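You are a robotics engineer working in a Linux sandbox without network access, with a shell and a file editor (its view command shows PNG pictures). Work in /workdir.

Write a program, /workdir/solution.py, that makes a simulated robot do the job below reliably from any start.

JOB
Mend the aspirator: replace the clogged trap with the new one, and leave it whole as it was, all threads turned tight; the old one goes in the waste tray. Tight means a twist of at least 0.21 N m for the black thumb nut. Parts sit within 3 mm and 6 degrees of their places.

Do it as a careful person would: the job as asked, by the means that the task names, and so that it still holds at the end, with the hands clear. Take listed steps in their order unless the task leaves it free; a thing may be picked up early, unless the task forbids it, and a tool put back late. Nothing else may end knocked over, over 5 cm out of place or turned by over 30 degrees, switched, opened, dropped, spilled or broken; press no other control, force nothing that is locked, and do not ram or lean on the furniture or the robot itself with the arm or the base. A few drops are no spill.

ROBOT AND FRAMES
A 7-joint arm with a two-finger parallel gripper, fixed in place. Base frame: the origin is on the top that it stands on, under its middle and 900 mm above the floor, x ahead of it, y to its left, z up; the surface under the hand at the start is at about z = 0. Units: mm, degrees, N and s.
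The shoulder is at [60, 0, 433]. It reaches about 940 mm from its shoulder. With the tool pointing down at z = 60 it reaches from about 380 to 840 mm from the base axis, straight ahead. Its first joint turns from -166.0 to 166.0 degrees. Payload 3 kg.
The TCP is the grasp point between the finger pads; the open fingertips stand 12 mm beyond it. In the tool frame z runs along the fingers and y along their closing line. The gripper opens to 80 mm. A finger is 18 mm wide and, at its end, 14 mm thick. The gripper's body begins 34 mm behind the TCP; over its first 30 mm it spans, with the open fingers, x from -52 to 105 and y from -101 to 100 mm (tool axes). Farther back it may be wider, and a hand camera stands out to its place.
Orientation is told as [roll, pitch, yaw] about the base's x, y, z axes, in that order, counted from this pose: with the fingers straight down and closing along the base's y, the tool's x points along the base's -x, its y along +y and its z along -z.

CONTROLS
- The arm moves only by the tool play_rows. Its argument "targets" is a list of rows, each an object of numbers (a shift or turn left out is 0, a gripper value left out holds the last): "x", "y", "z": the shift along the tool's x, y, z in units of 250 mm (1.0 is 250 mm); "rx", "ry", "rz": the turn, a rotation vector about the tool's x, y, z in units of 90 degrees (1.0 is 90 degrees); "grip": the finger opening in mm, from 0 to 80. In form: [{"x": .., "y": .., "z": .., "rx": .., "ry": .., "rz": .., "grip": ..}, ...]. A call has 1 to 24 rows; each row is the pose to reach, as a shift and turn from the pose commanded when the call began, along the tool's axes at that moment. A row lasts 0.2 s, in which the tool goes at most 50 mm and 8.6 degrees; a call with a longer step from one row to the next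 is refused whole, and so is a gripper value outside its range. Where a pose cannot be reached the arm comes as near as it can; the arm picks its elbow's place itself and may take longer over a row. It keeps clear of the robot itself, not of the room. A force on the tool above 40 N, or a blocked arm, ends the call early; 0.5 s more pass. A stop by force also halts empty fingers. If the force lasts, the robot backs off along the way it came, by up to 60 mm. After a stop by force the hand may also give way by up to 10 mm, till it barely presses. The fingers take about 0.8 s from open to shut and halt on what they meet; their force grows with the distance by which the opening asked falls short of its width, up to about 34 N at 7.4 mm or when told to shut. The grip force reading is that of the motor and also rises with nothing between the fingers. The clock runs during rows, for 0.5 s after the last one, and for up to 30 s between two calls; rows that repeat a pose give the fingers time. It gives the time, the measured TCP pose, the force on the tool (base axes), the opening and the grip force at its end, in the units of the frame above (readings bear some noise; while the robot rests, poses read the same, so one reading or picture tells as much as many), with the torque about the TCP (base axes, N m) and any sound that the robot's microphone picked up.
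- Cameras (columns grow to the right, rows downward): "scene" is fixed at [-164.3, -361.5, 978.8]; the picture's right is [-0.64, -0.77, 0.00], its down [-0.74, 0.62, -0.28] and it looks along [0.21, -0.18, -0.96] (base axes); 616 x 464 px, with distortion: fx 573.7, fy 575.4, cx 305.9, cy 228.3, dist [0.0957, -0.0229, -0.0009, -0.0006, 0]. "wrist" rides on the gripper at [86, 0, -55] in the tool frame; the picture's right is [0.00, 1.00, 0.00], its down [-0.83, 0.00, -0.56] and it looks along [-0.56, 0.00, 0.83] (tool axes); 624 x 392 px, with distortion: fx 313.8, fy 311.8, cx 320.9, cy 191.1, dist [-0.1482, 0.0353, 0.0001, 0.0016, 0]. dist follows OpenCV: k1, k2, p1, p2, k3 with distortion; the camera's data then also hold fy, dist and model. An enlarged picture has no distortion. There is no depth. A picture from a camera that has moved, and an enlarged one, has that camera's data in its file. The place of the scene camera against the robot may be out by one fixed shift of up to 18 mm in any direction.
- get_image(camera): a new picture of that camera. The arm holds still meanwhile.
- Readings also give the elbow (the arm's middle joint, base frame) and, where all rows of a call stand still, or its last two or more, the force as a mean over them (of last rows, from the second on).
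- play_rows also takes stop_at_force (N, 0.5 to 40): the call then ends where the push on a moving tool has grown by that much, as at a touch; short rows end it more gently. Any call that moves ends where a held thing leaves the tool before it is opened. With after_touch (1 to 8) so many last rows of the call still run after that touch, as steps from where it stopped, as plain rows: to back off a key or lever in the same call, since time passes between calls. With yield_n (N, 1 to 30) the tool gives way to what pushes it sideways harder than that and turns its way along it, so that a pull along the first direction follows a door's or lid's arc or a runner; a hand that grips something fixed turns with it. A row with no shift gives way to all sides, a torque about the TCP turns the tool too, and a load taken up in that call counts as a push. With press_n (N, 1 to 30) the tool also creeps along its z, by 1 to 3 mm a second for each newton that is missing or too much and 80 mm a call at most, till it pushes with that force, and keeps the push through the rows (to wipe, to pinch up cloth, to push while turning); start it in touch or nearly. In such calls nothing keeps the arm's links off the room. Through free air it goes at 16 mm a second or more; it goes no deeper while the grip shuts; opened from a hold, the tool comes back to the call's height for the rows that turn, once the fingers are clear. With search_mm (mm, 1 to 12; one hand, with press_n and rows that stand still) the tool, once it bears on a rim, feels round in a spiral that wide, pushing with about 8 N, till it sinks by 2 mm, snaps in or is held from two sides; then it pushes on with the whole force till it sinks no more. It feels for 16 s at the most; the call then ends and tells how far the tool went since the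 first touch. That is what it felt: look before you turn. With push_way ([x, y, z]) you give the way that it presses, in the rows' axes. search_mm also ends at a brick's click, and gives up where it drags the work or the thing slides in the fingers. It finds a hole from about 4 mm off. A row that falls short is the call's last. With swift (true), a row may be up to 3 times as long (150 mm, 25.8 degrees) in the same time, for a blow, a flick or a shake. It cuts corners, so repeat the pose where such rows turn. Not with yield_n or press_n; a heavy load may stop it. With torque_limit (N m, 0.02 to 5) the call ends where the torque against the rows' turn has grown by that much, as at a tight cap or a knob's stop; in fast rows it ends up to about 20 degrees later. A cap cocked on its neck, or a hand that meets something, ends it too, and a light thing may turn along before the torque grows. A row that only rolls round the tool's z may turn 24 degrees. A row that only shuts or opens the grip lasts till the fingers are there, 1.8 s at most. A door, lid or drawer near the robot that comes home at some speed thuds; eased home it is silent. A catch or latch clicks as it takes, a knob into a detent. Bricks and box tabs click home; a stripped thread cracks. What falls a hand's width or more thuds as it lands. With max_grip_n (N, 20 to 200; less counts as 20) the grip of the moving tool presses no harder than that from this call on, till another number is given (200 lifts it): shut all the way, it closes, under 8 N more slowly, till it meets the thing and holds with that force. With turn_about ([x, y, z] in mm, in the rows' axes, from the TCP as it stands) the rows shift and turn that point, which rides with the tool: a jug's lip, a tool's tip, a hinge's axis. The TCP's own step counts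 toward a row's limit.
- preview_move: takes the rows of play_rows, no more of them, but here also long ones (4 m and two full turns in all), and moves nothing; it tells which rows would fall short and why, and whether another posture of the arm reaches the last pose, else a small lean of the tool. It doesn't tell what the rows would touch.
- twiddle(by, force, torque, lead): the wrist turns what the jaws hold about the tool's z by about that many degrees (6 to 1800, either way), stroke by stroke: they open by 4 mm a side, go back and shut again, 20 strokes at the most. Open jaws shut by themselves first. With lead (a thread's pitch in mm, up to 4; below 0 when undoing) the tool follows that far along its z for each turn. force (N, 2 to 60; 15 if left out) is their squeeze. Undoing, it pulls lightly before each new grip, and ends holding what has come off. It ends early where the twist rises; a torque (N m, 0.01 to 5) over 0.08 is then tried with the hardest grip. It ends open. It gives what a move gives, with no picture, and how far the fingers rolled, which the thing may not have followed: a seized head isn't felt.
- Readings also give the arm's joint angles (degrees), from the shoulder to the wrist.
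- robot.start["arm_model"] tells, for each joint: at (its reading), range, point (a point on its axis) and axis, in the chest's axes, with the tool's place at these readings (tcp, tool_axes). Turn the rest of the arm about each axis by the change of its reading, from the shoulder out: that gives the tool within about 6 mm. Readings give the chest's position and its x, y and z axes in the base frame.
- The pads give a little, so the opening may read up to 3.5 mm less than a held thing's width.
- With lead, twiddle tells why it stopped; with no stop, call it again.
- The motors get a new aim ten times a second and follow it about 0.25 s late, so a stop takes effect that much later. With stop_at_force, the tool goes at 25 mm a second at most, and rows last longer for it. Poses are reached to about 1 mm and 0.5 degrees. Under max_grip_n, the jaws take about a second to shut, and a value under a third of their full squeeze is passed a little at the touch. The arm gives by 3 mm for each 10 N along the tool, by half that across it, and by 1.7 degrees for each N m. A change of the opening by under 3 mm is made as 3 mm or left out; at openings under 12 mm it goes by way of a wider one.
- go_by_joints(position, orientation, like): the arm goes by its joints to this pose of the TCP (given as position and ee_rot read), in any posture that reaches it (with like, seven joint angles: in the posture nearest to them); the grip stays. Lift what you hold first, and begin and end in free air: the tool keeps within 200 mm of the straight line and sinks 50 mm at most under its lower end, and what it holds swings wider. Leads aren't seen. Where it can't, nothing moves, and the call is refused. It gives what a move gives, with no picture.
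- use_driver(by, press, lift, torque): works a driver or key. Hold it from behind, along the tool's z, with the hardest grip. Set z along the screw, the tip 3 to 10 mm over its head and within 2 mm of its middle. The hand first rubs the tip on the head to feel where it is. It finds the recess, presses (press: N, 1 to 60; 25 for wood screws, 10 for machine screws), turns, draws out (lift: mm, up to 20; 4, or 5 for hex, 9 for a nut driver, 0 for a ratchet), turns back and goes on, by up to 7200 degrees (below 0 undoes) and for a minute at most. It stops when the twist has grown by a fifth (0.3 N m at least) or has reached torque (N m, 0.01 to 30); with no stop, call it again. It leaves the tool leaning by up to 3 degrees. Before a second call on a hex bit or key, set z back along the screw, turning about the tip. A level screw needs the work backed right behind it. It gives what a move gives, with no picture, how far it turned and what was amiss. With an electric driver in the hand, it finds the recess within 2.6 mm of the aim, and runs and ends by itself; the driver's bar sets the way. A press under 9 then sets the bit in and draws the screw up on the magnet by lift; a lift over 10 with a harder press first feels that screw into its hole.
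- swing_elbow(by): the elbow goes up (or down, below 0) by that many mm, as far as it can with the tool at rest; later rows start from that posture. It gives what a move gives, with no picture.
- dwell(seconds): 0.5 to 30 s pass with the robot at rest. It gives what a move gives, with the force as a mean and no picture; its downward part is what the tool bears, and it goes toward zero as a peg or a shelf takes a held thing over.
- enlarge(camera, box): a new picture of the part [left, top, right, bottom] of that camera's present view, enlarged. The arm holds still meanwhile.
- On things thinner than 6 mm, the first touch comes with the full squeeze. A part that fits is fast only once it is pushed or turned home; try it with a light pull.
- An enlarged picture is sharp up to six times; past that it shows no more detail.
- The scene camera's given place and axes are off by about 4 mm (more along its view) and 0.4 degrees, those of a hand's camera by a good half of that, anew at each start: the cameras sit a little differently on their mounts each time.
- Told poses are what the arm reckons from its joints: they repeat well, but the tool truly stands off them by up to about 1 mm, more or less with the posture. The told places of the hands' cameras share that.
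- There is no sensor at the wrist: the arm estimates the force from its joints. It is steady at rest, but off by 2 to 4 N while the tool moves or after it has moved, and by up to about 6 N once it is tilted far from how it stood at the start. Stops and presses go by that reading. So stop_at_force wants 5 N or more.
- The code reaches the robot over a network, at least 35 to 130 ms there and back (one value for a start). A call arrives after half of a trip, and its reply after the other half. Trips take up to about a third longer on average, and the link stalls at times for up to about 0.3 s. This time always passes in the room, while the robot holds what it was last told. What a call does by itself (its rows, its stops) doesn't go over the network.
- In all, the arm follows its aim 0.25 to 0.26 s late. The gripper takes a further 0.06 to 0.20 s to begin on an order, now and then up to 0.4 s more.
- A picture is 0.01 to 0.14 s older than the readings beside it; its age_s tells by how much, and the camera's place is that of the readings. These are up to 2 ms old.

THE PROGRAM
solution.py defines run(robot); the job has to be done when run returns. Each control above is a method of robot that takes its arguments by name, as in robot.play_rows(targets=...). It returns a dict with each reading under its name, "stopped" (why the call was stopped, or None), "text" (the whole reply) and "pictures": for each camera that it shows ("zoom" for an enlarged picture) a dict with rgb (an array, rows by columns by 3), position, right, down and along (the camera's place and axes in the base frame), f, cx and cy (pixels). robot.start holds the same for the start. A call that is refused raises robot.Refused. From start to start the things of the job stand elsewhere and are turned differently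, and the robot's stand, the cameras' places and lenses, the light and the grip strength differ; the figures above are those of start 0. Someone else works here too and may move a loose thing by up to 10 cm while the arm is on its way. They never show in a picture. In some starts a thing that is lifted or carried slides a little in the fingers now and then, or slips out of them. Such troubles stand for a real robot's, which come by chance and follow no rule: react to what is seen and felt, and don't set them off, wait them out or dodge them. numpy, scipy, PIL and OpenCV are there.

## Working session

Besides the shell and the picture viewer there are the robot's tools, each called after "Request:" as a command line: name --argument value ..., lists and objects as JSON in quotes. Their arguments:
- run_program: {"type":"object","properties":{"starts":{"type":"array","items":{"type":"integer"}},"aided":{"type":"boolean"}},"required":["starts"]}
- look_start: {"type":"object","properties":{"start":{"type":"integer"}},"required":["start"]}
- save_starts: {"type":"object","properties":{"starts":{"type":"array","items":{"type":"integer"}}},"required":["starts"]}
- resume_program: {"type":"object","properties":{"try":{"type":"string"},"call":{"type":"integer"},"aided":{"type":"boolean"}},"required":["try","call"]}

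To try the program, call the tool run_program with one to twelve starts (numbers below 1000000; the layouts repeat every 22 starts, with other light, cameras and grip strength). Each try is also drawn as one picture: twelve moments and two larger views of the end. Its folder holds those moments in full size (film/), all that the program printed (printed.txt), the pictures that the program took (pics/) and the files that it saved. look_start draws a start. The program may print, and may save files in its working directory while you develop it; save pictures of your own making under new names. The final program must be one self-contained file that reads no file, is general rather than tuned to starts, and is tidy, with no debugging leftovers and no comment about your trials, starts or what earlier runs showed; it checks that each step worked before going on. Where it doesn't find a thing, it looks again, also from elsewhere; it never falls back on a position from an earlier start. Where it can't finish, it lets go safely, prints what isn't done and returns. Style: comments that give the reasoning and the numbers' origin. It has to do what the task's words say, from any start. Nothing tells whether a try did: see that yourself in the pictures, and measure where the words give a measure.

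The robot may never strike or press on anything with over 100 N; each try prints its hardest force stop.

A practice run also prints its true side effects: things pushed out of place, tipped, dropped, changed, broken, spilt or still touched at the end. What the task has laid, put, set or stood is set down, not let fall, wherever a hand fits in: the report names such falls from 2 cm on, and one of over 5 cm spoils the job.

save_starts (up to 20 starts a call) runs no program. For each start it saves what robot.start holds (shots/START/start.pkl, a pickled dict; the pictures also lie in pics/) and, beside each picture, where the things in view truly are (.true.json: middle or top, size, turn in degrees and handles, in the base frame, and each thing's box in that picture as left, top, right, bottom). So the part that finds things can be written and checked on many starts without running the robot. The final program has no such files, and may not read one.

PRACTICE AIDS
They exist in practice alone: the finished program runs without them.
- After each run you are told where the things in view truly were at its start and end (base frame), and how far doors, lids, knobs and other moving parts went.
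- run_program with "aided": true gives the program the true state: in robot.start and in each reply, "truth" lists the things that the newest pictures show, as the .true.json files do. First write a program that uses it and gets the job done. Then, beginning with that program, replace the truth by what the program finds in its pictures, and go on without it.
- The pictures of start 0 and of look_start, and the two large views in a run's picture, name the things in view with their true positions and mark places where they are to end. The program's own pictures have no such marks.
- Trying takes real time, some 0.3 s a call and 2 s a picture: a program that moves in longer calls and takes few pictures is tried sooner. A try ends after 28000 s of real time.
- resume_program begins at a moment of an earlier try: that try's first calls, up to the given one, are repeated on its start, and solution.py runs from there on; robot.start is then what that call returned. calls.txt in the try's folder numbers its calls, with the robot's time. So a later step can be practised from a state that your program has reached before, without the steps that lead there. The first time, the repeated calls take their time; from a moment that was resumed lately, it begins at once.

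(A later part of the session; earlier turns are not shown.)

```bash
cd /workdir && sed -n 1,420p solution.py
```

```text
"""Change the aspirator's trap.

The stack is taken apart (two thumb nuts, clamp bar, dome, baffle) and laid on the board, the
clogged trap is set in the waste tray, and the stack is rebuilt round the new trap in the order
of the leaflet. Every part is found by fitting its outline to pictures of the hand camera: where
it lies, how it sits in the fingers, and whether it is home. Units: mm, degrees, N.
"""
from functools import lru_cache
from itertools import product

import cv2
import numpy as np
from scipy.optimize import least_squares
from scipy.spatial.transform import Rotation

UP = np.array([0.0, 0.0, 1.0])
GOLDEN = 137.5  # steps of this angle spread the points of a spiral evenly


class Mishap(Exception):
    """Something went wrong that another attempt may put right."""


class Trouble(Exception):
    """The job cannot go on."""


# ---------------------------------------------------------------------------------- geometry

def turn(vector):
    """The matrix of a rotation vector."""
    return Rotation.from_rotvec(vector, degrees=True).as_matrix()


def turn_vector(R):
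    return Rotation.from_matrix(R).as_rotvec(degrees=True)


def rot_y(angle):
    return turn([0.0, angle, 0.0])


def rot_z(angle):
    return turn(angle * UP)


def wrap(angle):
    return (angle + 180.0) % 360.0 - 180.0


def turn_onto(a, b):
    """The rotation vector that takes direction a to direction b the shortest way."""
    return unit(np.cross(a, b) + 1e-12) * angle_between(a, b)


def heading(v):
    return float(np.degrees(np.arctan2(v[1], v[0])))


def unit(v):
    return v / np.linalg.norm(v, axis=-1, keepdims=True)


def angle_between(a, b):
    return float(np.degrees(np.arccos(np.clip(unit(a) @ unit(b), -1, 1))))


def apart(a, b):
    """Distance seen from above."""
    return float(np.hypot(a[0] - b[0], a[1] - b[1]))


def at_height(p, z):
    return np.array([p[0], p[1], z], float)


def lattice(spans, step):
    """All combinations of whole steps within plus and minus each span."""
    axes = [np.arange(-int(s / step), int(s / step) + 1) * step for s in spans]
    return np.stack(np.meshgrid(*axes, indexing="ij"), axis=-1).reshape(-1, len(spans))


def outside_box(points, half):
    """Distance, seen from above, from a rectangle round the origin; below zero inside."""
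    q = np.abs(points[..., :2]) - half
    return np.linalg.norm(np.maximum(q, 0), axis=-1) + np.minimum(q.max(axis=-1), 0)


class Pose:
    """A frame: origin p, axes in the columns of R."""

    def __init__(self, p, R=np.eye(3)):
        self.p, self.R = np.array(p, float), np.array(R, float)

    def __matmul__(self, other):
        return Pose(self.to_world(other.p), self.R @ other.R)

    def inverse(self):
        return Pose(-self.R.T @ self.p, self.R.T)

    def to_world(self, points):
        return np.asarray(points, float) @ self.R.T + self.p

    def to_local(self, points):
        return (np.asarray(points, float) - self.p) @ self.R

    def shifted(self, by):
        return Pose(self.p + by, self.R)

    def raised(self, by):
        return self.shifted(by * UP)

    @property
    def yaw(self):
        return heading(self.R[:, 0])

    @property
    def tilt(self):
        return angle_between(self.R[:, 2], UP)


# ------------------------------------------------------------------------------------ shapes
# A shape has its origin in the middle of its foot. It gives its edges (outline), what it hides
# (contains), points inside it (body), points that it can rest on (hull) and its plan as a rounded
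# rectangle (half, corner).

def circle(radius, z, count, centre=(0.0, 0.0), start=0.0, sweep=360.0):
    """Points and tangents of a level circle or arc."""
    a = np.radians(start + (np.arange(count) + 0.5) * sweep / count)
    cos, sin, zero = np.cos(a), np.sin(a), np.zeros(count)
    return (np.stack([centre[0] + radius * cos, centre[1] + radius * sin, zero + z], axis=1),
            np.stack([-sin, cos, zero], axis=1))


def line(a, b, count):
    a, b = np.array(a, float), np.array(b, float)
    return a + ((np.arange(count) + 0.5) / count)[:, None] * (b - a), np.tile(unit(b - a), (count, 1))


def joined(curves):
    return np.vstack([c[0] for c in curves]), np.vstack([c[1] for c in curves])


def rounded_box(half, corner, z):
    """Points and tangents, some 4 mm apart, of a level rectangle with round corners."""
    x, y = np.array(half) - corner
    centres = np.array([[x, y, z], [-x, y, z], [-x, -y, z], [x, -y, z]])
    curves = []
    for k in range(4):
        a, b = centres[[k - 1, k]] + corner * rot_z(90 * k)[:, 0]
        curves.append(circle(corner, z, 5, centres[k], 90 * k, 90))
        if apart(a, b) > 4:
            curves.append(line(a, b, int(apart(a, b) / 4)))
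    return joined(curves)


class Round:
    """A turned part: solid drums (radius, from z, to z), the circles (radius, z) that show, and the
    tilts at which it comes to rest when it has toppled."""

    def __init__(self, drums, circles, toppled=(), bore=0.0):
        self.drums, self.circles, self.toppled, self.bore = drums, circles, toppled, bore
        self.radius = self.corner = max(d[0] for d in drums)
        self.half = np.array([self.radius, self.radius])
        self.height = max(d[2] for d in drums)
        self.body = np.vstack([circle(0.6 * r, (low + 3 * high) / 4, 8)[0] for r, low, high in drums])
        self.hull = np.vstack([circle(r, z, 24)[0] for r, *ends in drums for z in ends])

    def outline(self, eye):
        curves = [circle(r, z, int(24 + 1.2 * r)) for r, z in self.circles]
        for r, low, high in self.drums:
            distance = np.hypot(eye[0], eye[1])
            if high - low > 9 and distance > 1.5 * r:
                for side in (-1, 1):
                    a = np.arctan2(eye[1], eye[0]) + side * np.arccos(r / distance)
                    x, y = r * np.cos(a), r * np.sin(a)
                    curves.append(line((x, y, low + 1), (x, y, high - 2), int((high - low) / 3)))
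        return joined(curves)

    def contains(self, points):
        r, z = np.hypot(points[..., 0], points[..., 1]), points[..., 2]
        return np.any([(r < radius - 0.4) & (z > low + 0.3) & (z < high - 0.3)
                       for radius, low, high in self.drums], axis=0) & (r >= self.bore)


class Bar:
    """The clamp bar, with round ends and a hole for each stud."""
    half, corner, radius, height = np.array([68.0, 12.0]), 12.0, 68.0, 10.0
    body = lattice([40, 0, 0], 10) + 5 * UP
    hull = rounded_box(half, corner, 0.0)[0]

    def outline(self, eye):
        face = self.height if eye[2] > 0 else 0.0
        return joined([rounded_box(self.half, self.corner, z) for z in (0.0, self.height)]
                      + [circle(4.8, face, 24, (side * STUD_X, 0)) for side in (-1, 1)])

    def contains(self, points):
        return ((outside_box(points, self.half - self.corner) < self.corner - 0.4)
                & (np.abs(points[..., 2] - 5) < 4.7))


class Tray:
    """The waste tray; only its rim is looked for."""
    half, corner, radius, height = np.array([50.0, 65.0]), 14.0, 80.0, 28.0
    body = lattice([30, 45, 0], 15) + 15 * UP

    def outline(self, eye):
        return joined([rounded_box(self.half - wall, self.corner - wall, self.height) for wall in (0, 3)])

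    def contains(self, points):
        return np.zeros(points.shape[:-1], bool)


class Group:
    """Shapes, each with its offset, that are looked for as one."""

    def __init__(self, members):
        self.members = [(shape, np.array(offset, float)) for shape, offset in members]
        self.radius = max(shape.radius for shape, _ in members)
        self.height = 0.0

    def outline(self, eye):
        curves = [(shape.outline(eye - offset), offset) for shape, offset in self.members]
        return joined([(points + offset, tangents) for (points, tangents), offset in curves])

    def contains(self, points):
        return np.any([shape.contains(points - offset) for shape, offset in self.members], axis=0)


# The kit's measures. The board's frame has its origin at z = 0 under the housing's axis, x along
# the studs toward the tray and y toward the leaflet.
BOARD_TOP, BOARD_HALF = 8.0, np.array([310.0, 135.0])
BASE_TOP, BASE_MIDDLE, BASE_HALF = 54.0, np.array([0.0, 7.5, 0.0]), np.array([92.0, 70.5])
TRAY_PLACE, TRAY_FLOOR = np.array([225.0, 50.0, BOARD_TOP]), 4.0
STUD_X, STUD_TIP, HOUSING_RIM = 54.0, 153.3, 99.5
BAR_SEAT, NUT_SEAT = 131.0, 141.0
LEAD, THREAD_START = 1.25, 148.7  # a nut whose foot is at this height just meets the thread

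NUT = Round([(14.8, 5.2, 16), (9, 0, 5.2)],
            [(14.53, 16), (4.31, 16), (14.8, 5.2), (9.1, 0.4), (4.31, 0)], toppled=(90, 180))
DOME = Round([(29, 0, 28)], [(28.9, 27.1), (29, 0.7)])
BAFFLE = Round([(23, 0, 8.6), (29, 8.6, 11.5), (13, 11.5, 31)],
               [(28.95, 11.5), (28.95, 8.6), (13, 30.1), (13, 12.7)], toppled=(129,))
TRAP = Round([(20, 0, 4), (22, 4, 30), (6.5, 0, 63)],
             [(21.7, 30.2), (17.9, 30), (22.1, 4.3), (5.5, 63)], toppled=(90,))
HOUSING = Round([(28.5, BASE_TOP, HOUSING_RIM)], [], bore=23.9)
BAR, TRAY = Bar(), Tray()
CLAMP = Group([(BAR, (0, 0, BAR_SEAT)), (NUT, (-STUD_X, 0, NUT_SEAT)), (NUT, (STUD_X, 0, NUT_SEAT))])

# ------------------------------------------------------------------------------------ vision

class View:
    """A picture with its camera. mount corrects the told camera: a shift and a turn in its own
    axes. The fingers (hand: the tool's pose and the opening) and screens (shapes with their poses)
    hide what is behind them. cast is the colour that white takes on."""

    def __init__(self, picture, mount=np.zeros(6), hand=None, screens=(), cast=1.0):
        self.picture, self.hand, self.screens, self.cast = picture, hand, screens, cast
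        self.rgb = np.asarray(picture["rgb"], np.float32)
        self.focal = np.array([picture["f"], picture.get("fy", picture["f"])])
        self.centre = np.array([picture["cx"], picture["cy"]])
        self.dist = np.asarray(picture.get("dist", np.zeros(5)), float)
        self.size = np.array(self.rgb.shape[1::-1])
        self.fields = {}
        self.set_mount(mount)

    def set_mount(self, mount):
        axes = np.stack([self.picture[k] for k in ("right", "down", "along")], axis=1)
        self.camera = Pose(self.picture["position"], axes) @ Pose(mount[:3], turn(mount[3:]))

    def project(self, points):
        q = self.camera.to_local(points)
        xy = q[..., :2] / np.maximum(q[..., 2:], 1.0)
        if self.dist.any():
            k1, k2, p1, p2, k3 = self.dist
            x, y = xy[..., 0], xy[..., 1]
            r2 = np.minimum(x * x + y * y, 2.0)  # the polynomial only holds inside the picture
            gain = 1 + r2 * (k1 + r2 * (k2 + r2 * k3))
            xy = np.stack([x * gain + 2 * p1 * x * y + p2 * (r2 + 2 * x * x),
                           y * gain + p1 * (r2 + 2 * y * y) + 2 * p2 * x * y], axis=-1)
        return np.where(q[..., 2:] > 1, xy * self.focal + self.centre, -1e3)

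    def scale(self, point):
        """Pixels per mm at a point."""
        return self.focal[0] / max(self.camera.to_local(point)[2], 20.0)

    def shows(self, pixels, margin=2):
        return np.all((pixels >= margin) & (pixels <= self.size - 1 - margin), axis=-1)

    def read(self, image, pixels):
        """Nearest values of an image of this view; zero outside."""
        i = np.rint(np.clip(pixels, 0, self.size - 1)).astype(np.intp)
        values = image[i[..., 1], i[..., 0]]
        values[~self.shows(pixels)] = 0
        return values

    def colours(self, points):
        if "colour" not in self.fields:
            self.fields["colour"] = cv2.GaussianBlur(self.rgb, (0, 0), 1.2) / self.cast
        return self.read(self.fields["colour"], self.project(points))

    def edge_field(self, blur):
        """Edges as complex numbers: twice their direction as the angle, so that light-to-dark
        equals dark-to-light, and a length that saturates at 1 well above the picture's grain."""
        blur = max(0.8, round(blur * 2) / 2)
        if blur not in self.fields:
            smooth = cv2.GaussianBlur(self.rgb, (0, 0), blur)
            gx = cv2.Sobel(smooth, cv2.CV_32F, 1, 0, scale=0.125)
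            gy = cv2.Sobel(smooth, cv2.CV_32F, 0, 1, scale=0.125)
            xx, yy, xy = (gx * gx).sum(2), (gy * gy).sum(2), (gx * gy).sum(2)
            grain = max(9 * np.percentile(xx + yy, 35), 2.0 / blur ** 2)
            self.fields[blur] = ((xx - yy + 2j * xy) / (xx + yy + grain)).astype(np.complex64)
        return self.fields[blur]

    def normals(self, points, tangents):
        """Pixels of outline points and the unit normals of the outline there."""
        pixels = self.project(points)
        along = unit(self.project(points + 0.1 * tangents) - pixels + 1e-9)
        return pixels, along[..., ::-1] * [1, -1]

    def nearest_edges(self, pixels, normals, reach):
        """Along each normal the best edge within reach pixels, and how clear it is (0 to 1)."""
        if "sharp" not in self.fields:
            self.fields["sharp"] = cv2.GaussianBlur(self.rgb, (0, 0), 1.0)
        steps = np.arange(-reach - 2, reach + 3)
        path = (pixels[:, None] + steps[:, None] * normals[:, None]).astype(np.float32)
        line = cv2.remap(self.fields["sharp"], path[..., 0], path[..., 1], cv2.INTER_LINEAR,
                         borderMode=cv2.BORDER_REPLICATE)
        slope = np.linalg.norm(line[:, 2:] - line[:, :-2], axis=2)
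        before, here, after = slope[:, :-2], slope[:, 1:-1], slope[:, 2:]
        peaks = np.where((here >= before) & (here >= after), here, 0)
        best = np.argmax(np.sqrt(peaks) * np.exp(-(steps[2:-2] / reach) ** 2), axis=1)
        a, b, c, peak = (v[np.arange(len(pixels)), best] for v in (before, here, after, peaks))
        offset = steps[2:-2][best] + np.clip(0.5 * (a - c) / np.minimum(a - 2 * b + c, -1e-6), -1, 1)
        return pixels + offset[:, None] * normals, peak / np.hypot(peak, 8.0)


def visible_outline(view, shape, pose):
    """Points and tangents (in the shape's frame) of the edges that nothing hides."""
    eye = pose.to_local(view.camera.p)
    points, tangents = shape.outline(eye)
    sight = points[:, None] + np.r_[1.5:12:1.5, 12:90:3][:, None] * unit(eye - points)[:, None]
    hidden = shape.contains(sight)
    for screen, place in view.screens:
        hidden |= screen.contains(place.to_local(pose.to_world(sight)))
    if view.hand is not None:
        tool, opening = view.hand
        q = tool.to_local(pose.to_world(sight))
        out = np.abs(q[..., 1]) - opening / 2
        hidden |= (np.abs(q[..., 0]) < 11) & (q[..., 2] < 13) & (out > -1) & (out < 28)
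    keep = ~hidden.any(axis=1) & view.shows(view.project(pose.to_world(points)), -20)
    return points[keep], tangents[keep]


def edge_match(view, points, tangents, shifts, blur):
    """For each shift of an outline, how well the picture's edges run along it (at most 1)."""
    if len(points) < 12:
        return np.zeros(len(shifts))
    normals = view.normals(points, tangents)[1]
    wanted = (normals[:, 0] - 1j * normals[:, 1]) ** 2
    found = view.read(view.edge_field(blur), view.project(points + shifts[:, None]))
    return (found * wanted.astype(np.complex64)).real.mean(axis=1)


def match(view, shape, pose):
    """The quality of a fit: the edge match at a blur of a quarter millimetre."""
    points, tangents = visible_outline(view, shape, pose)
    return float(edge_match(view, pose.to_world(points), tangents @ pose.R.T, np.zeros((1, 3)),
                            0.25 * view.scale(pose.p))[0])


def nudged(pose, frame, move):
    """The pose shifted along and turned about the axes of frame."""
    spin = turn(frame.R @ move[3:])
    return Pose(frame.p + spin @ (pose.p - frame.p) + frame.R @ move[:3], spin @ pose.R)


def search(view, shape, pose, frame, spans, step, keep=1):
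    """The best (match, pose) pairs on a lattice: shifts and turns of up to spans in frame."""
    shifts = lattice(spans[:3], step) @ frame.R.T
    found = []
    for spin in lattice(spans[3:], np.degrees(1.4 * step / max(shape.radius, shape.height))):
        trial = nudged(pose, frame, np.r_[0, 0, 0, spin])
        points, tangents = visible_outline(view, shape, trial)
        scores = edge_match(view, trial.to_world(points), tangents @ trial.R.T, shifts,
                            0.5 * step * view.scale(pose.p))
        found += [(scores[i], trial.shifted(shifts[i])) for i in np.argsort(-scores)[:keep]]
    return sorted(found, key=lambda f: -f[0])[:keep]


def refine(view, shape, pose, frame, play, reach=1.0):
    """Pull the outline onto the nearest edges. play gives, for the six moves in frame, how far
    each may be expected to go (0: not at all)."""
    play = np.asarray(play, float)
    free = play > 0
    move = np.zeros(6)
    scale = view.scale(pose.p)
    for width in (reach, 0.6 * reach, 0.4 * reach):
        now = nudged(pose, frame, move)
        points, tangents = visible_outline(view, shape, now)
        if len(points) < 12:
            break
        pixels, normals = view.normals(now.to_world(points), tangents @ now.R.T)
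        edges, clear = view.nearest_edges(pixels, normals, max(2, int(round(width * scale))))
        clear *= view.shows(pixels)

        def misfit(values):
            trial = np.zeros(6)
            trial[free] = values
            off = ((view.project(nudged(pose, frame, trial).to_world(points)) - edges) * normals).sum(1)
            tolerance = max(0.6, 0.25 * width * scale)
            return np.r_[clear * np.sign(off) * np.sqrt(np.log1p((off / tolerance) ** 2)), values / play[free]]

        move[free] = least_squares(misfit, move[free], max_nfev=12).x
    return nudged(pose, frame, move)


def fit(view, shape, pose, frame, spans, play, step=0.8):
    """Search, then refine the few best finds: returns the pose and its quality."""
    fits = [refine(view, shape, start, frame, play, 1.3 * step)
```

```bash
cd /workdir && sed -n 420,860p solution.py
```

```text
    fits = [refine(view, shape, start, frame, play, 1.3 * step)
            for _, start in search(view, shape, pose, frame, spans, step, keep=4)]
    qualities = [match(view, shape, f) for f in fits]
    return fits[int(np.argmax(qualities))], max(qualities)


def lowest(shape, pose):
    return pose.to_world(shape.hull)[:, 2].min()


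def fit_fallen(view, shape, around, span):
    """As fit, for a round part that rests any way up within span mm of a point on a flat top."""
    fits = []
    for tilt in (0, *shape.toppled):
        pose = Pose(around - rot_y(tilt)[:, 2] * shape.height / 2, rot_y(tilt))
        pose, lying = pose.raised(around[2] - lowest(shape, pose)), tilt % 180 > 0
        pose = fit(view, shape, pose, Pose(around), [span, span, 0, 0, 0, 180 * lying],
                   [3, 3, 0, 0, 0, 5 * lying], 1.5)[0]
        fits.append(fit(view, shape, pose, Pose(pose.p), [1, 1, 0, 0, 0, 0], [3, 3, 0.3, 0, 0, 3 * lying]))
    return max(fits, key=lambda f: f[1])


def ramp(value, low, high):
    return np.clip((value - low) / (high - low), 0, 1)


def likeness(colour, rgb):
    """How much (0 to 1) pixels look like a named colour. Shares of the three channels are used,
    since the light's strength varies."""
    r, g, b = np.moveaxis(rgb / (rgb.sum(axis=-1, keepdims=True) + 10), -1, 0)
    if colour == "red":
        return ramp(r - g, 0.15, 0.3)
    if colour == "yellow":
        return ramp(g - b, 0.12, 0.24) * ramp(g - 0.65 * r, 0, 0.04)
    if colour == "brown":
        warm = ramp(g - b, 0.03, 0.07) * ramp(0.85 * r - g, 0, 0.03) * ramp(g - r, -0.25, -0.18)
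        return warm * (1 - likeness("yellow", rgb))
    if colour == "blue":
        return ramp(b - g, 0.08, 0.16)
    grey = 1 - ramp(np.maximum(np.abs(r - g), np.abs(g - b)), 0.1, 0.2)
    return grey * (1 - ramp(rgb.mean(axis=-1), 100, 150)) if colour == "black" else grey


def colour_match(view, shape, pose, colour):
    points = pose.to_world(shape.body)
    seen = view.shows(view.project(points))
    return float(likeness(colour, view.colours(points[seen])).mean()) if seen.any() else 0.0


def colour_cast(view, board):
    """The tint of the aspirator's white base, from pixels that are neither dark nor burnt out."""
    rgb = view.colours(board.to_world(BASE_MIDDLE + lattice([*(BASE_HALF - 15), 0], 5) + BASE_TOP * UP))
    rgb = rgb[(rgb.min(axis=1) > 60) & (rgb.max(axis=1) < 250)]
    return np.median(rgb / rgb.mean(axis=1, keepdims=True), axis=0) if len(rgb) > 50 else 1.0


def find_board(view):
    """The board's frame, to about 20 mm, and how convincing it is (at most 3): the place and turn
    at which a light aspirator on a dark board has a red tray beside it."""
    def level(span, z):
        points = lattice([span, span, 0], 10) + z * UP
        return points.reshape(span // 5 + 1, -1, 3)

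    def light(z):
        ratio = (view.colours(level(900, z)).sum(axis=-1) + 1) / (np.median(view.rgb.sum(axis=-1)) + 1)
        return np.clip(np.log(ratio) / 0.5, -1, 1) * view.shows(view.project(level(900, z)))

    def mean_over(image, mask):
        return cv2.filter2D(image.astype(np.float32), -1, np.float32(mask / mask.sum()),
                            borderType=cv2.BORDER_CONSTANT)

    top, ground = light(BASE_TOP), light(BOARD_TOP)
    red = likeness("red", view.colours(level(900, 25)))
    best = (-np.inf, None)
    for yaw in range(0, 360, 3):
        local = level(340, 0) @ rot_z(yaw)
        base = outside_box(local - BASE_MIDDLE, BASE_HALF)
        tray = outside_box(local - TRAY_PLACE, TRAY.half)
        bare = (outside_box(local, BOARD_HALF) < 0) & (base > 10) & (tray > 0)
        score = mean_over(top, base < 0) - mean_over(ground, bare) + mean_over(red, tray < 0)
        if score.max() > best[0]:
            best = (score.max(), Pose(level(900, 0).reshape(-1, 3)[score.argmax()], rot_z(yaw)))
    return best[1], float(best[0])

# --------------------------------------------------------------------------------------- arm

DOWN = np.diag([-1.0, 1.0, -1.0])  # the tool's axes at roll, pitch and yaw 0
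SHOULDER = np.array([60.0, 0.0, 433.0])
UPPER_ARM, FOREARM, WRIST_BACK, WRIST_ASIDE = 326.6, 392.8, 207.0, 88.0  # from the arm's model
# Shoulder to wrist. The elbow's stops are at 201 and 719; under about 250 the arm evades the
# near one by swinging its elbow over.
SPAN_MIN, SPAN_MAX = 250.0, 700.0
# The tool's yaw, counted from the arm's azimuth: the last joint's range less 14 degrees.
ROLL_MIN, ROLL_MAX = -105.0, 195.0
PITCH_MAX = 44  # here the gripper's body comes as low as the fingertips


def azimuth(p):
    return heading(p - SHOULDER)


def attitude(yaw, pitch=0.0):
    """The tool pointing down, then pitched about the line along which the fingers close."""
    return rot_z(yaw) @ rot_y(pitch) @ DOWN


def yaw_and_tilt(tool):
    """The tool's yaw, unwrapped as the last joint has it, and the rotation vector that tilts it."""
    tilt = turn_onto(UP, -tool.R[:, 2])
    yaw = heading((turn(-tilt) @ tool.R @ DOWN)[:, 0])
    middle = azimuth(tool.p) + (ROLL_MIN + ROLL_MAX) / 2
    return middle + wrap(yaw - middle), tilt


def wrist_span(tool):
    flange = tool.p - WRIST_BACK * tool.R[:, 2] - SHOULDER
    along = flange @ tool.R[:, 2]
    return float(np.hypot(np.sqrt(max(flange @ flange - along ** 2, 0)) - WRIST_ASIDE, along))


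def reachable(tool):
    """A lean out of the arm's plane calls for wider margins, since it is not modelled."""
    yaw, tilt = yaw_and_tilt(tool)
    margin = 1.5 * abs(tilt @ rot_z(azimuth(tool.p))[:, 0])
    return (SPAN_MIN + 2 * margin <= wrist_span(tool) <= SPAN_MAX
            and ROLL_MIN + margin <= yaw - azimuth(tool.p) <= ROLL_MAX - margin
            and plain_posture(tool)[5] > -18)  # the sixth joint's stop is at -33


def strain(points):
    """How far places lie outside the ring in which the upright tool can go from the table up to the
    height of the stack without leaning."""
    reach = np.linalg.norm((points - SHOULDER)[..., :2], axis=-1)
    return np.maximum(np.maximum(325 - reach, reach - 740), 0)


def swung(pose, vector, about):
    """The pose turned by a rotation vector about a point."""
    return Pose(about + turn(vector) @ (pose.p - about), turn(vector) @ pose.R)


def leaned(tool, about=None):
    """The pose, leaned in the arm's plane as little as brings the wrist within reach."""
    axis = rot_z(azimuth(tool.p))[:, 1] * (1 if wrist_span(tool) < SPAN_MIN else -1)
    for angle in np.arange(0, 50, 0.5):
        trial = swung(tool, angle * axis, tool.p if about is None else about)
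        if SPAN_MIN <= wrist_span(trial) <= SPAN_MAX:
            break
    return trial


def in_rows(a, b):
    """The way from pose a to pose b, cut so that no piece turns by more than a row's 8.6 degrees."""
    vector = turn_vector(b.R @ a.R.T)
    count = int(np.linalg.norm(vector) / 8.4) + 1
    return [Pose(a.p + t * (b.p - a.p), turn(t * vector) @ a.R) for t in np.arange(1, count + 1) / count]


def plain_posture(tool):
    """Joint angles with the elbow up in the arm's plane. The bent links add 14.6 degrees at the
    shoulder and 26.8 at the elbow."""
    yaw, tilt = yaw_and_tilt(tool)
    plane = rot_z(azimuth(tool.p))
    lean = float(tilt @ plane[:, 1])
    wrist = plane.T @ (tool.p - SHOULDER) + rot_y(lean) @ [-WRIST_ASIDE, 0, WRIST_BACK]

    def corner(a, b, opposite):
        return np.degrees(np.arccos(np.clip((a * a + b * b - opposite ** 2) / (2 * a * b), -1, 1)))

    span = np.linalg.norm(wrist)
    shoulder = angle_between(wrist, UP) - corner(UPPER_ARM, span, FOREARM) - 14.6
    elbow = 180 + 26.8 - corner(UPPER_ARM, FOREARM, span)
    return [azimuth(tool.p), float(shoulder), 0.0, float(elbow), 0.0,
            float(180 - shoulder - elbow + lean), azimuth(tool.p) - yaw]


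class Arm:
    """Moves and pictures. tool is the measured pose; aim is the commanded one, from which the
    robot counts its rows."""

    def __init__(self, robot):
        self.robot = robot
        self.least_width = None  # while something is held: under this the jaws have lost it
        self.mount, self.screens, self.cast = np.zeros(6), [], 1.0
        self.note(robot.start)
        self.aim = self.tool
        self.lens = robot.start["pictures"]["wrist"]
        self.lens_in_tool = self.tool.inverse() @ View(self.lens).camera

    def note(self, reply):
        self.reply, self.width = reply, reply["width"]
        turned = Rotation.from_euler("xyz", reply["ee_rot"], degrees=True).as_matrix()
        self.tool = Pose(reply["position"], turned @ DOWN)

    def check_hold(self):
        if self.least_width is not None and self.width < self.least_width:
            self.least_width = None
            raise Mishap("it slipped out of the fingers")

    def is_near(self, pose, distance, angle):
        return (np.linalg.norm(self.tool.p - pose.p) < distance
                and np.linalg.norm(turn_vector(self.tool.R @ pose.R.T)) < angle)

    def send(self, rows, end, **options):
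        """Play rows that end at the pose end. Tells whether a touch that was felt for ended them."""
        self.note(self.robot.play_rows(targets=rows, **options))
        stopped = self.reply["stopped"] or ""
        fell_short = any(key.startswith("out of reach") for key in self.reply)
        if not stopped and not fell_short:
            self.aim = end
        elif "on the row" in stopped and np.linalg.norm(end.p - self.aim.p) > 0.1:
            way = unit(end.p - self.aim.p)
            self.aim = self.aim.shifted(way * ((self.tool.p - self.aim.p) @ way))
        else:
            self.aim = self.tool
        self.check_hold()
        if stopped and ("left the tool" in stopped or not {"stop_at_force", "search_mm"} & options.keys()):
            raise Mishap(stopped)
        if fell_short and not self.is_near(end, 5, 10):
            raise Mishap("the arm fell short")
        return bool(stopped)

    def play(self, poses, opening=None, **options):
        for first in range(0, len(poses), 18):  # 18 rows of 8 degrees stay under half a turn
            batch, rows = poses[first:first + 18], []
            for pose in batch:
                step = self.aim.inverse() @ pose
                values = np.r_[step.p / 250, turn_vector(step.R) / 90]
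                rows.append(dict(zip(("x", "y", "z", "rx", "ry", "rz"), values.round(6).tolist())))
            if opening is not None:
                rows[0]["grip"] = float(opening)
            if self.send(rows, batch[-1], **options):
                return True
        return False

    def move(self, goal, step=40.0, opening=None, **options):
        """Go straight to a pose in rows of at most step mm, leaning where the reach calls for it."""
        start = self.aim
        (yaw0, tilt0), (yaw1, tilt1) = yaw_and_tilt(start), yaw_and_tilt(goal)
        count = int(max(np.linalg.norm(goal.p - start.p) / step, abs(yaw1 - yaw0) / 8)) + 1
        poses = [start]
        for t in np.arange(1, count + 1) / count:
            R = turn(tilt0 + t * (tilt1 - tilt0)) @ attitude(yaw0 + t * (yaw1 - yaw0))
            poses += in_rows(poses[-1], leaned(Pose(start.p + t * (goal.p - start.p), R)))
        return self.play(poses[1:], opening, **options)

    def rise(self, by, **options):
        return self.move(self.aim.raised(by), **options)

    def travel(self, goal, height, opening=None):
        """Up to a height, over, and down to the goal, feeling for anything unforeseen."""
        if apart(self.aim.p, goal.p) > 15 or angle_between(self.aim.R[:, 0], goal.R[:, 0]) > 15:
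            if self.aim.p[2] < height - 1:
                self.rise(height - self.aim.p[2])
            self.raise_elbow()
            self.move(Pose(at_height(goal.p, max(height, goal.p[2])), goal.R), opening=opening)
            self.raise_elbow()
        if opening is not None and abs(self.width - opening) > 3:
            self.grip(opening)
        if goal.p[2] < min(self.aim.p[2], height) - 1:
            if self.move(goal, step=20, stop_at_force=15):
                raise Mishap("something is in the way")
        elif np.linalg.norm(self.aim.p - goal.p) > 0.01:
            self.move(goal)

    def raise_elbow(self):
        """Rolls of the tool make the elbow drift aside, as the third joint shows. On a way toward the
        base, that would drive the first joint to its stop. One swing takes back some 15 degrees."""
        before = np.inf
        while 25 < abs(self.reply["joint angles"][2]) < before - 3:
            before = abs(self.reply["joint angles"][2])
            self.note(self.robot.swing_elbow(by=100))
            self.aim = self.tool
            self.check_hold()

    def unwind(self, place):
        """If the elbow is far aside, go up by the joints, and on to a place in the plain posture."""
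        if abs(self.reply["joint angles"][2]) < 50:
            return
        above = leaned(Pose(at_height(self.tool.p, place[2]), attitude(azimuth(self.tool.p))))
        for goal in (above, Pose(place, attitude(azimuth(place)))):
            angles = Rotation.from_matrix(goal.R @ DOWN).as_euler("xyz", degrees=True)
            self.note(self.robot.go_by_joints(position=goal.p.tolist(), orientation=angles.tolist(),
                                              like=plain_posture(goal)))
            self.aim = self.tool
            self.check_hold()

    def settle(self, goal):
        """Reach a pose to 0.4 mm. The joints stick by about 1 mm, so the tool closes in on a
        shrinking spiral. What error is then left is one in the aim as reckoned here."""
        self.move(goal, step=15)
        for _ in range(3):
            self.play([goal.shifted(rot_z(GOLDEN * k)[:, 0] * 0.3 * (6 - k)) for k in range(7)])
            error, twist = self.tool.p - goal.p, turn_vector(self.tool.R @ goal.R.T)
            if np.linalg.norm(error * [1, 1, 0.5]) < 0.4 and np.linalg.norm(twist) < 0.5:
                return
            if not self.is_near(goal, 8, 5):
                self.aim = self.tool
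                raise Mishap("the arm did not get there")
            self.aim = Pose(goal.p + 0.6 * error, turn(0.6 * twist) @ goal.R)
        self.move(goal)

    def grip(self, opening, **options):
        self.send([{"grip": float(opening)}], self.aim, **options)

    def roll(self, angle, opening=None, **options):
        """Set the jaws, then turn about the tool's axis, anticlockwise as seen from above."""
        count = int(np.ceil(abs(angle) / 23.9))
        rows = [] if opening is None else [{"grip": float(opening)}]
        rows += [{"rz": -angle / 90 * k / count} for k in range(1, count + 1)]
        self.send(rows, self.aim @ Pose(np.zeros(3), rot_z(-angle)), **options)

    def hand_view(self, picture):
        return View(picture, self.mount, (self.tool, self.width), self.screens, self.cast)

    def look(self):
        return self.hand_view(self.robot.get_image(camera="wrist")["pictures"]["wrist"])

    def zoom(self, shape, pose, margin):
        """An enlarged picture of where a shape is expected, with margin mm round it."""
        view = View(self.lens)
        view.camera = self.tool @ self.lens_in_tool
        points = pose.to_world(shape.outline(pose.to_local(view.camera.p))[0])
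        pixels = np.clip(view.project(points), 0, view.size)
        low, high = pixels.min(axis=0), pixels.max(axis=0)
        share = np.max((high - low + 2 * margin * view.scale(points.mean(axis=0))) / view.size)
        half = np.clip(share, 1 / 6, 0.99) * view.size / 2  # sharp up to six times
        middle = np.clip((low + high) / 2, half, view.size - half)
        box = [int(v) for v in np.r_[middle - half, middle + half]]
        return self.hand_view(self.robot.enlarge(camera="wrist", box=box)["pictures"]["zoom"])

# ------------------------------------------------------------------------------- parts, room

class Part:
    """A loose thing. seat is the height of its foot in the stack; hold is the TCP's height over
    its foot when it is gripped, and width what the jaws then read. entry is how far over its seat
    it first meets the stack."""

    def __init__(self, name, shape, colour, seat=0.0, hold=0.0, width=0.0, entry=0.0, stud=0.0):
        self.name, self.shape, self.colour = name, shape, colour
        self.place, self.hold, self.width, self.entry = np.array([stud, 0.0, seat]), hold, width, entry
        self.opening = min(width + 18, 80.0)
        self.pose = None     # where it was last seen
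        self.in_hand = None  # its pose in the tool's frame, while it is held
        self.last_grasp = None  # the tool's pose when it was last let go
        self.failed_grasps = []
        self.fallen = False  # it left the fingers in the air or askew, and may lie any way up

    @property
    def straight(self):
        """Whether it is held along its axis and at its middle."""
        return angle_between(-self.in_hand.R[:, 2], UP) < 3 and abs(self.in_hand.p[0]) < 12


class Block:
    """Something to keep clear of: a rounded rectangle, solid up to the height top."""

    def __init__(self, pose, half, corner, top):
        self.pose, self.core, self.corner, self.top = pose, np.array(half) - corner, corner, top

    def distance(self, points):
        """Heights are known about three times as well as places, and count so much more."""
        beside = outside_box(self.pose.to_local(points), self.core) - self.corner
        return np.maximum(beside, 3 * (points[..., 2] - self.top))


def block_of(part):
    pose, shape = part.pose, part.shape
    if pose.tilt < 10:
        return Block(pose, shape.half, shape.corner, pose.p[2] + shape.height)
    hull = pose.to_world(shape.hull)
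    low, high = hull.min(axis=0), hull.max(axis=0)
    return Block(Pose((low + high) / 2), (high - low)[:2] / 2, 0, high[2])


def tower_blocks(board):
    """What rises from the aspirator's base: the studs, the housing and the hose."""
    return [Block(board @ Pose([-STUD_X, 0, 0]), [12, 12], 12, STUD_TIP),
            Block(board @ Pose([STUD_X, 0, 0]), [12, 12], 12, STUD_TIP),
            Block(board, [30, 30], 30, HOUSING_RIM),
            Block(board @ Pose([0, 30, 0]), [12, 30], 12, 90)]


def fixed_blocks(board):
    base = Block(board @ Pose(BASE_MIDDLE - [0, 5, 0]), BASE_HALF + [0, 5], 5, BASE_TOP)  # with its dial
    own_stand = Block(Pose([-22, 42, 0]), [177, 187], 0, 100)  # the plate under the arm
    return [base, own_stand] + tower_blocks(board)


def clearance(points, board, blocks):
    """The least distance of each set of points from the blocks and from the leaflet, whose foot is
    at least 155 mm behind the housing and which leans back by 0.4 of its height. It may well stand
    40 mm farther back, so what reaches past that line counts only a tenth."""
    local = board.to_local(points)
    leaflet = 155 + 0.4 * local[..., 2] - local[..., 1]
    leaflet = np.maximum(leaflet, leaflet / 10)
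    return np.min([leaflet] + [block.distance(points) for block in blocks], axis=0).min(axis=-1)


@lru_cache
def hand_points(opening):
    """What needs room, in the tool's frame: the undersides of fingers, body and camera, the camera's
    line of sight and, for when the hand leans, the wrist."""
    fingers = [(x, side * (opening / 2 + out), z) for x in (-10, 10) for side in (-1, 1)
               for out, z in ((0, 12), (14, 12), (26, -10))]
    body = lattice([52, 104, 0], 13) - 34 * UP
    camera = lattice([25, 25, 0], 12.5) + [80, 0, -38]
    sight = line([15, 0, 8], [85, 0, -60], 10)[0]
    wrist = [circle(54, z, 20)[0] for z in range(-60, -280, -25)]
    return np.vstack([fingers, body, camera, sight, *wrist])


def sag(R):
    """How far the hand, turned so, reaches under the TCP."""
    return float(-(hand_points(40) @ R[2]).min())

# --------------------------------------------------------------------------------------- job

CLEAR_HEIGHT = NUT_SEAT + NUT.height + 22  # what travels keeps above this
# The share of an outline that has to lie on edges: to find a thing, and to confirm it at a known place.
GOOD_FIT, FAIR_FIT = 0.5, 0.35
# A stroke is 11 rows of 24 degrees, in the middle of the last joint's range.
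STROKE, STROKE_START = 262.0, -86.0
TIGHT = 0.36  # N m: the 0.21 asked for and twice the noise of a reading


class Job:
    def __init__(self, robot):
        self.robot, self.arm = robot, Arm(robot)
        self.board = None
        self.held = None
        self.shunned = []  # places where the held part could not be set down
        self.nuts = [Part("thumb nut", NUT, "black", NUT_SEAT, 15, 28, STUD_TIP - THREAD_START, side * STUD_X)
                     for side in (-1, 1)]
        # The holds keep the fingertips 1.5 to 4 mm over whatever lies under them in the stack.
        self.bar = Part("clamp bar", BAR, "grey", BAR_SEAT, 13.5, 23.2, STUD_TIP - BAR_SEAT)
        self.dome = Part("dome", DOME, "grey", 103, 21, 57.6, 20)
        self.baffle = Part("baffle", BAFFLE, "blue", 91, 28, 25, 9)
        self.old_trap = Part("clogged trap", TRAP, "brown", 54.5, 61.5, 12, 45)
        self.new_trap = Part("new trap", TRAP, "yellow", 54.5, 61.5, 12, 45)
        self.tray = Part("waste tray", TRAY, "red")
```

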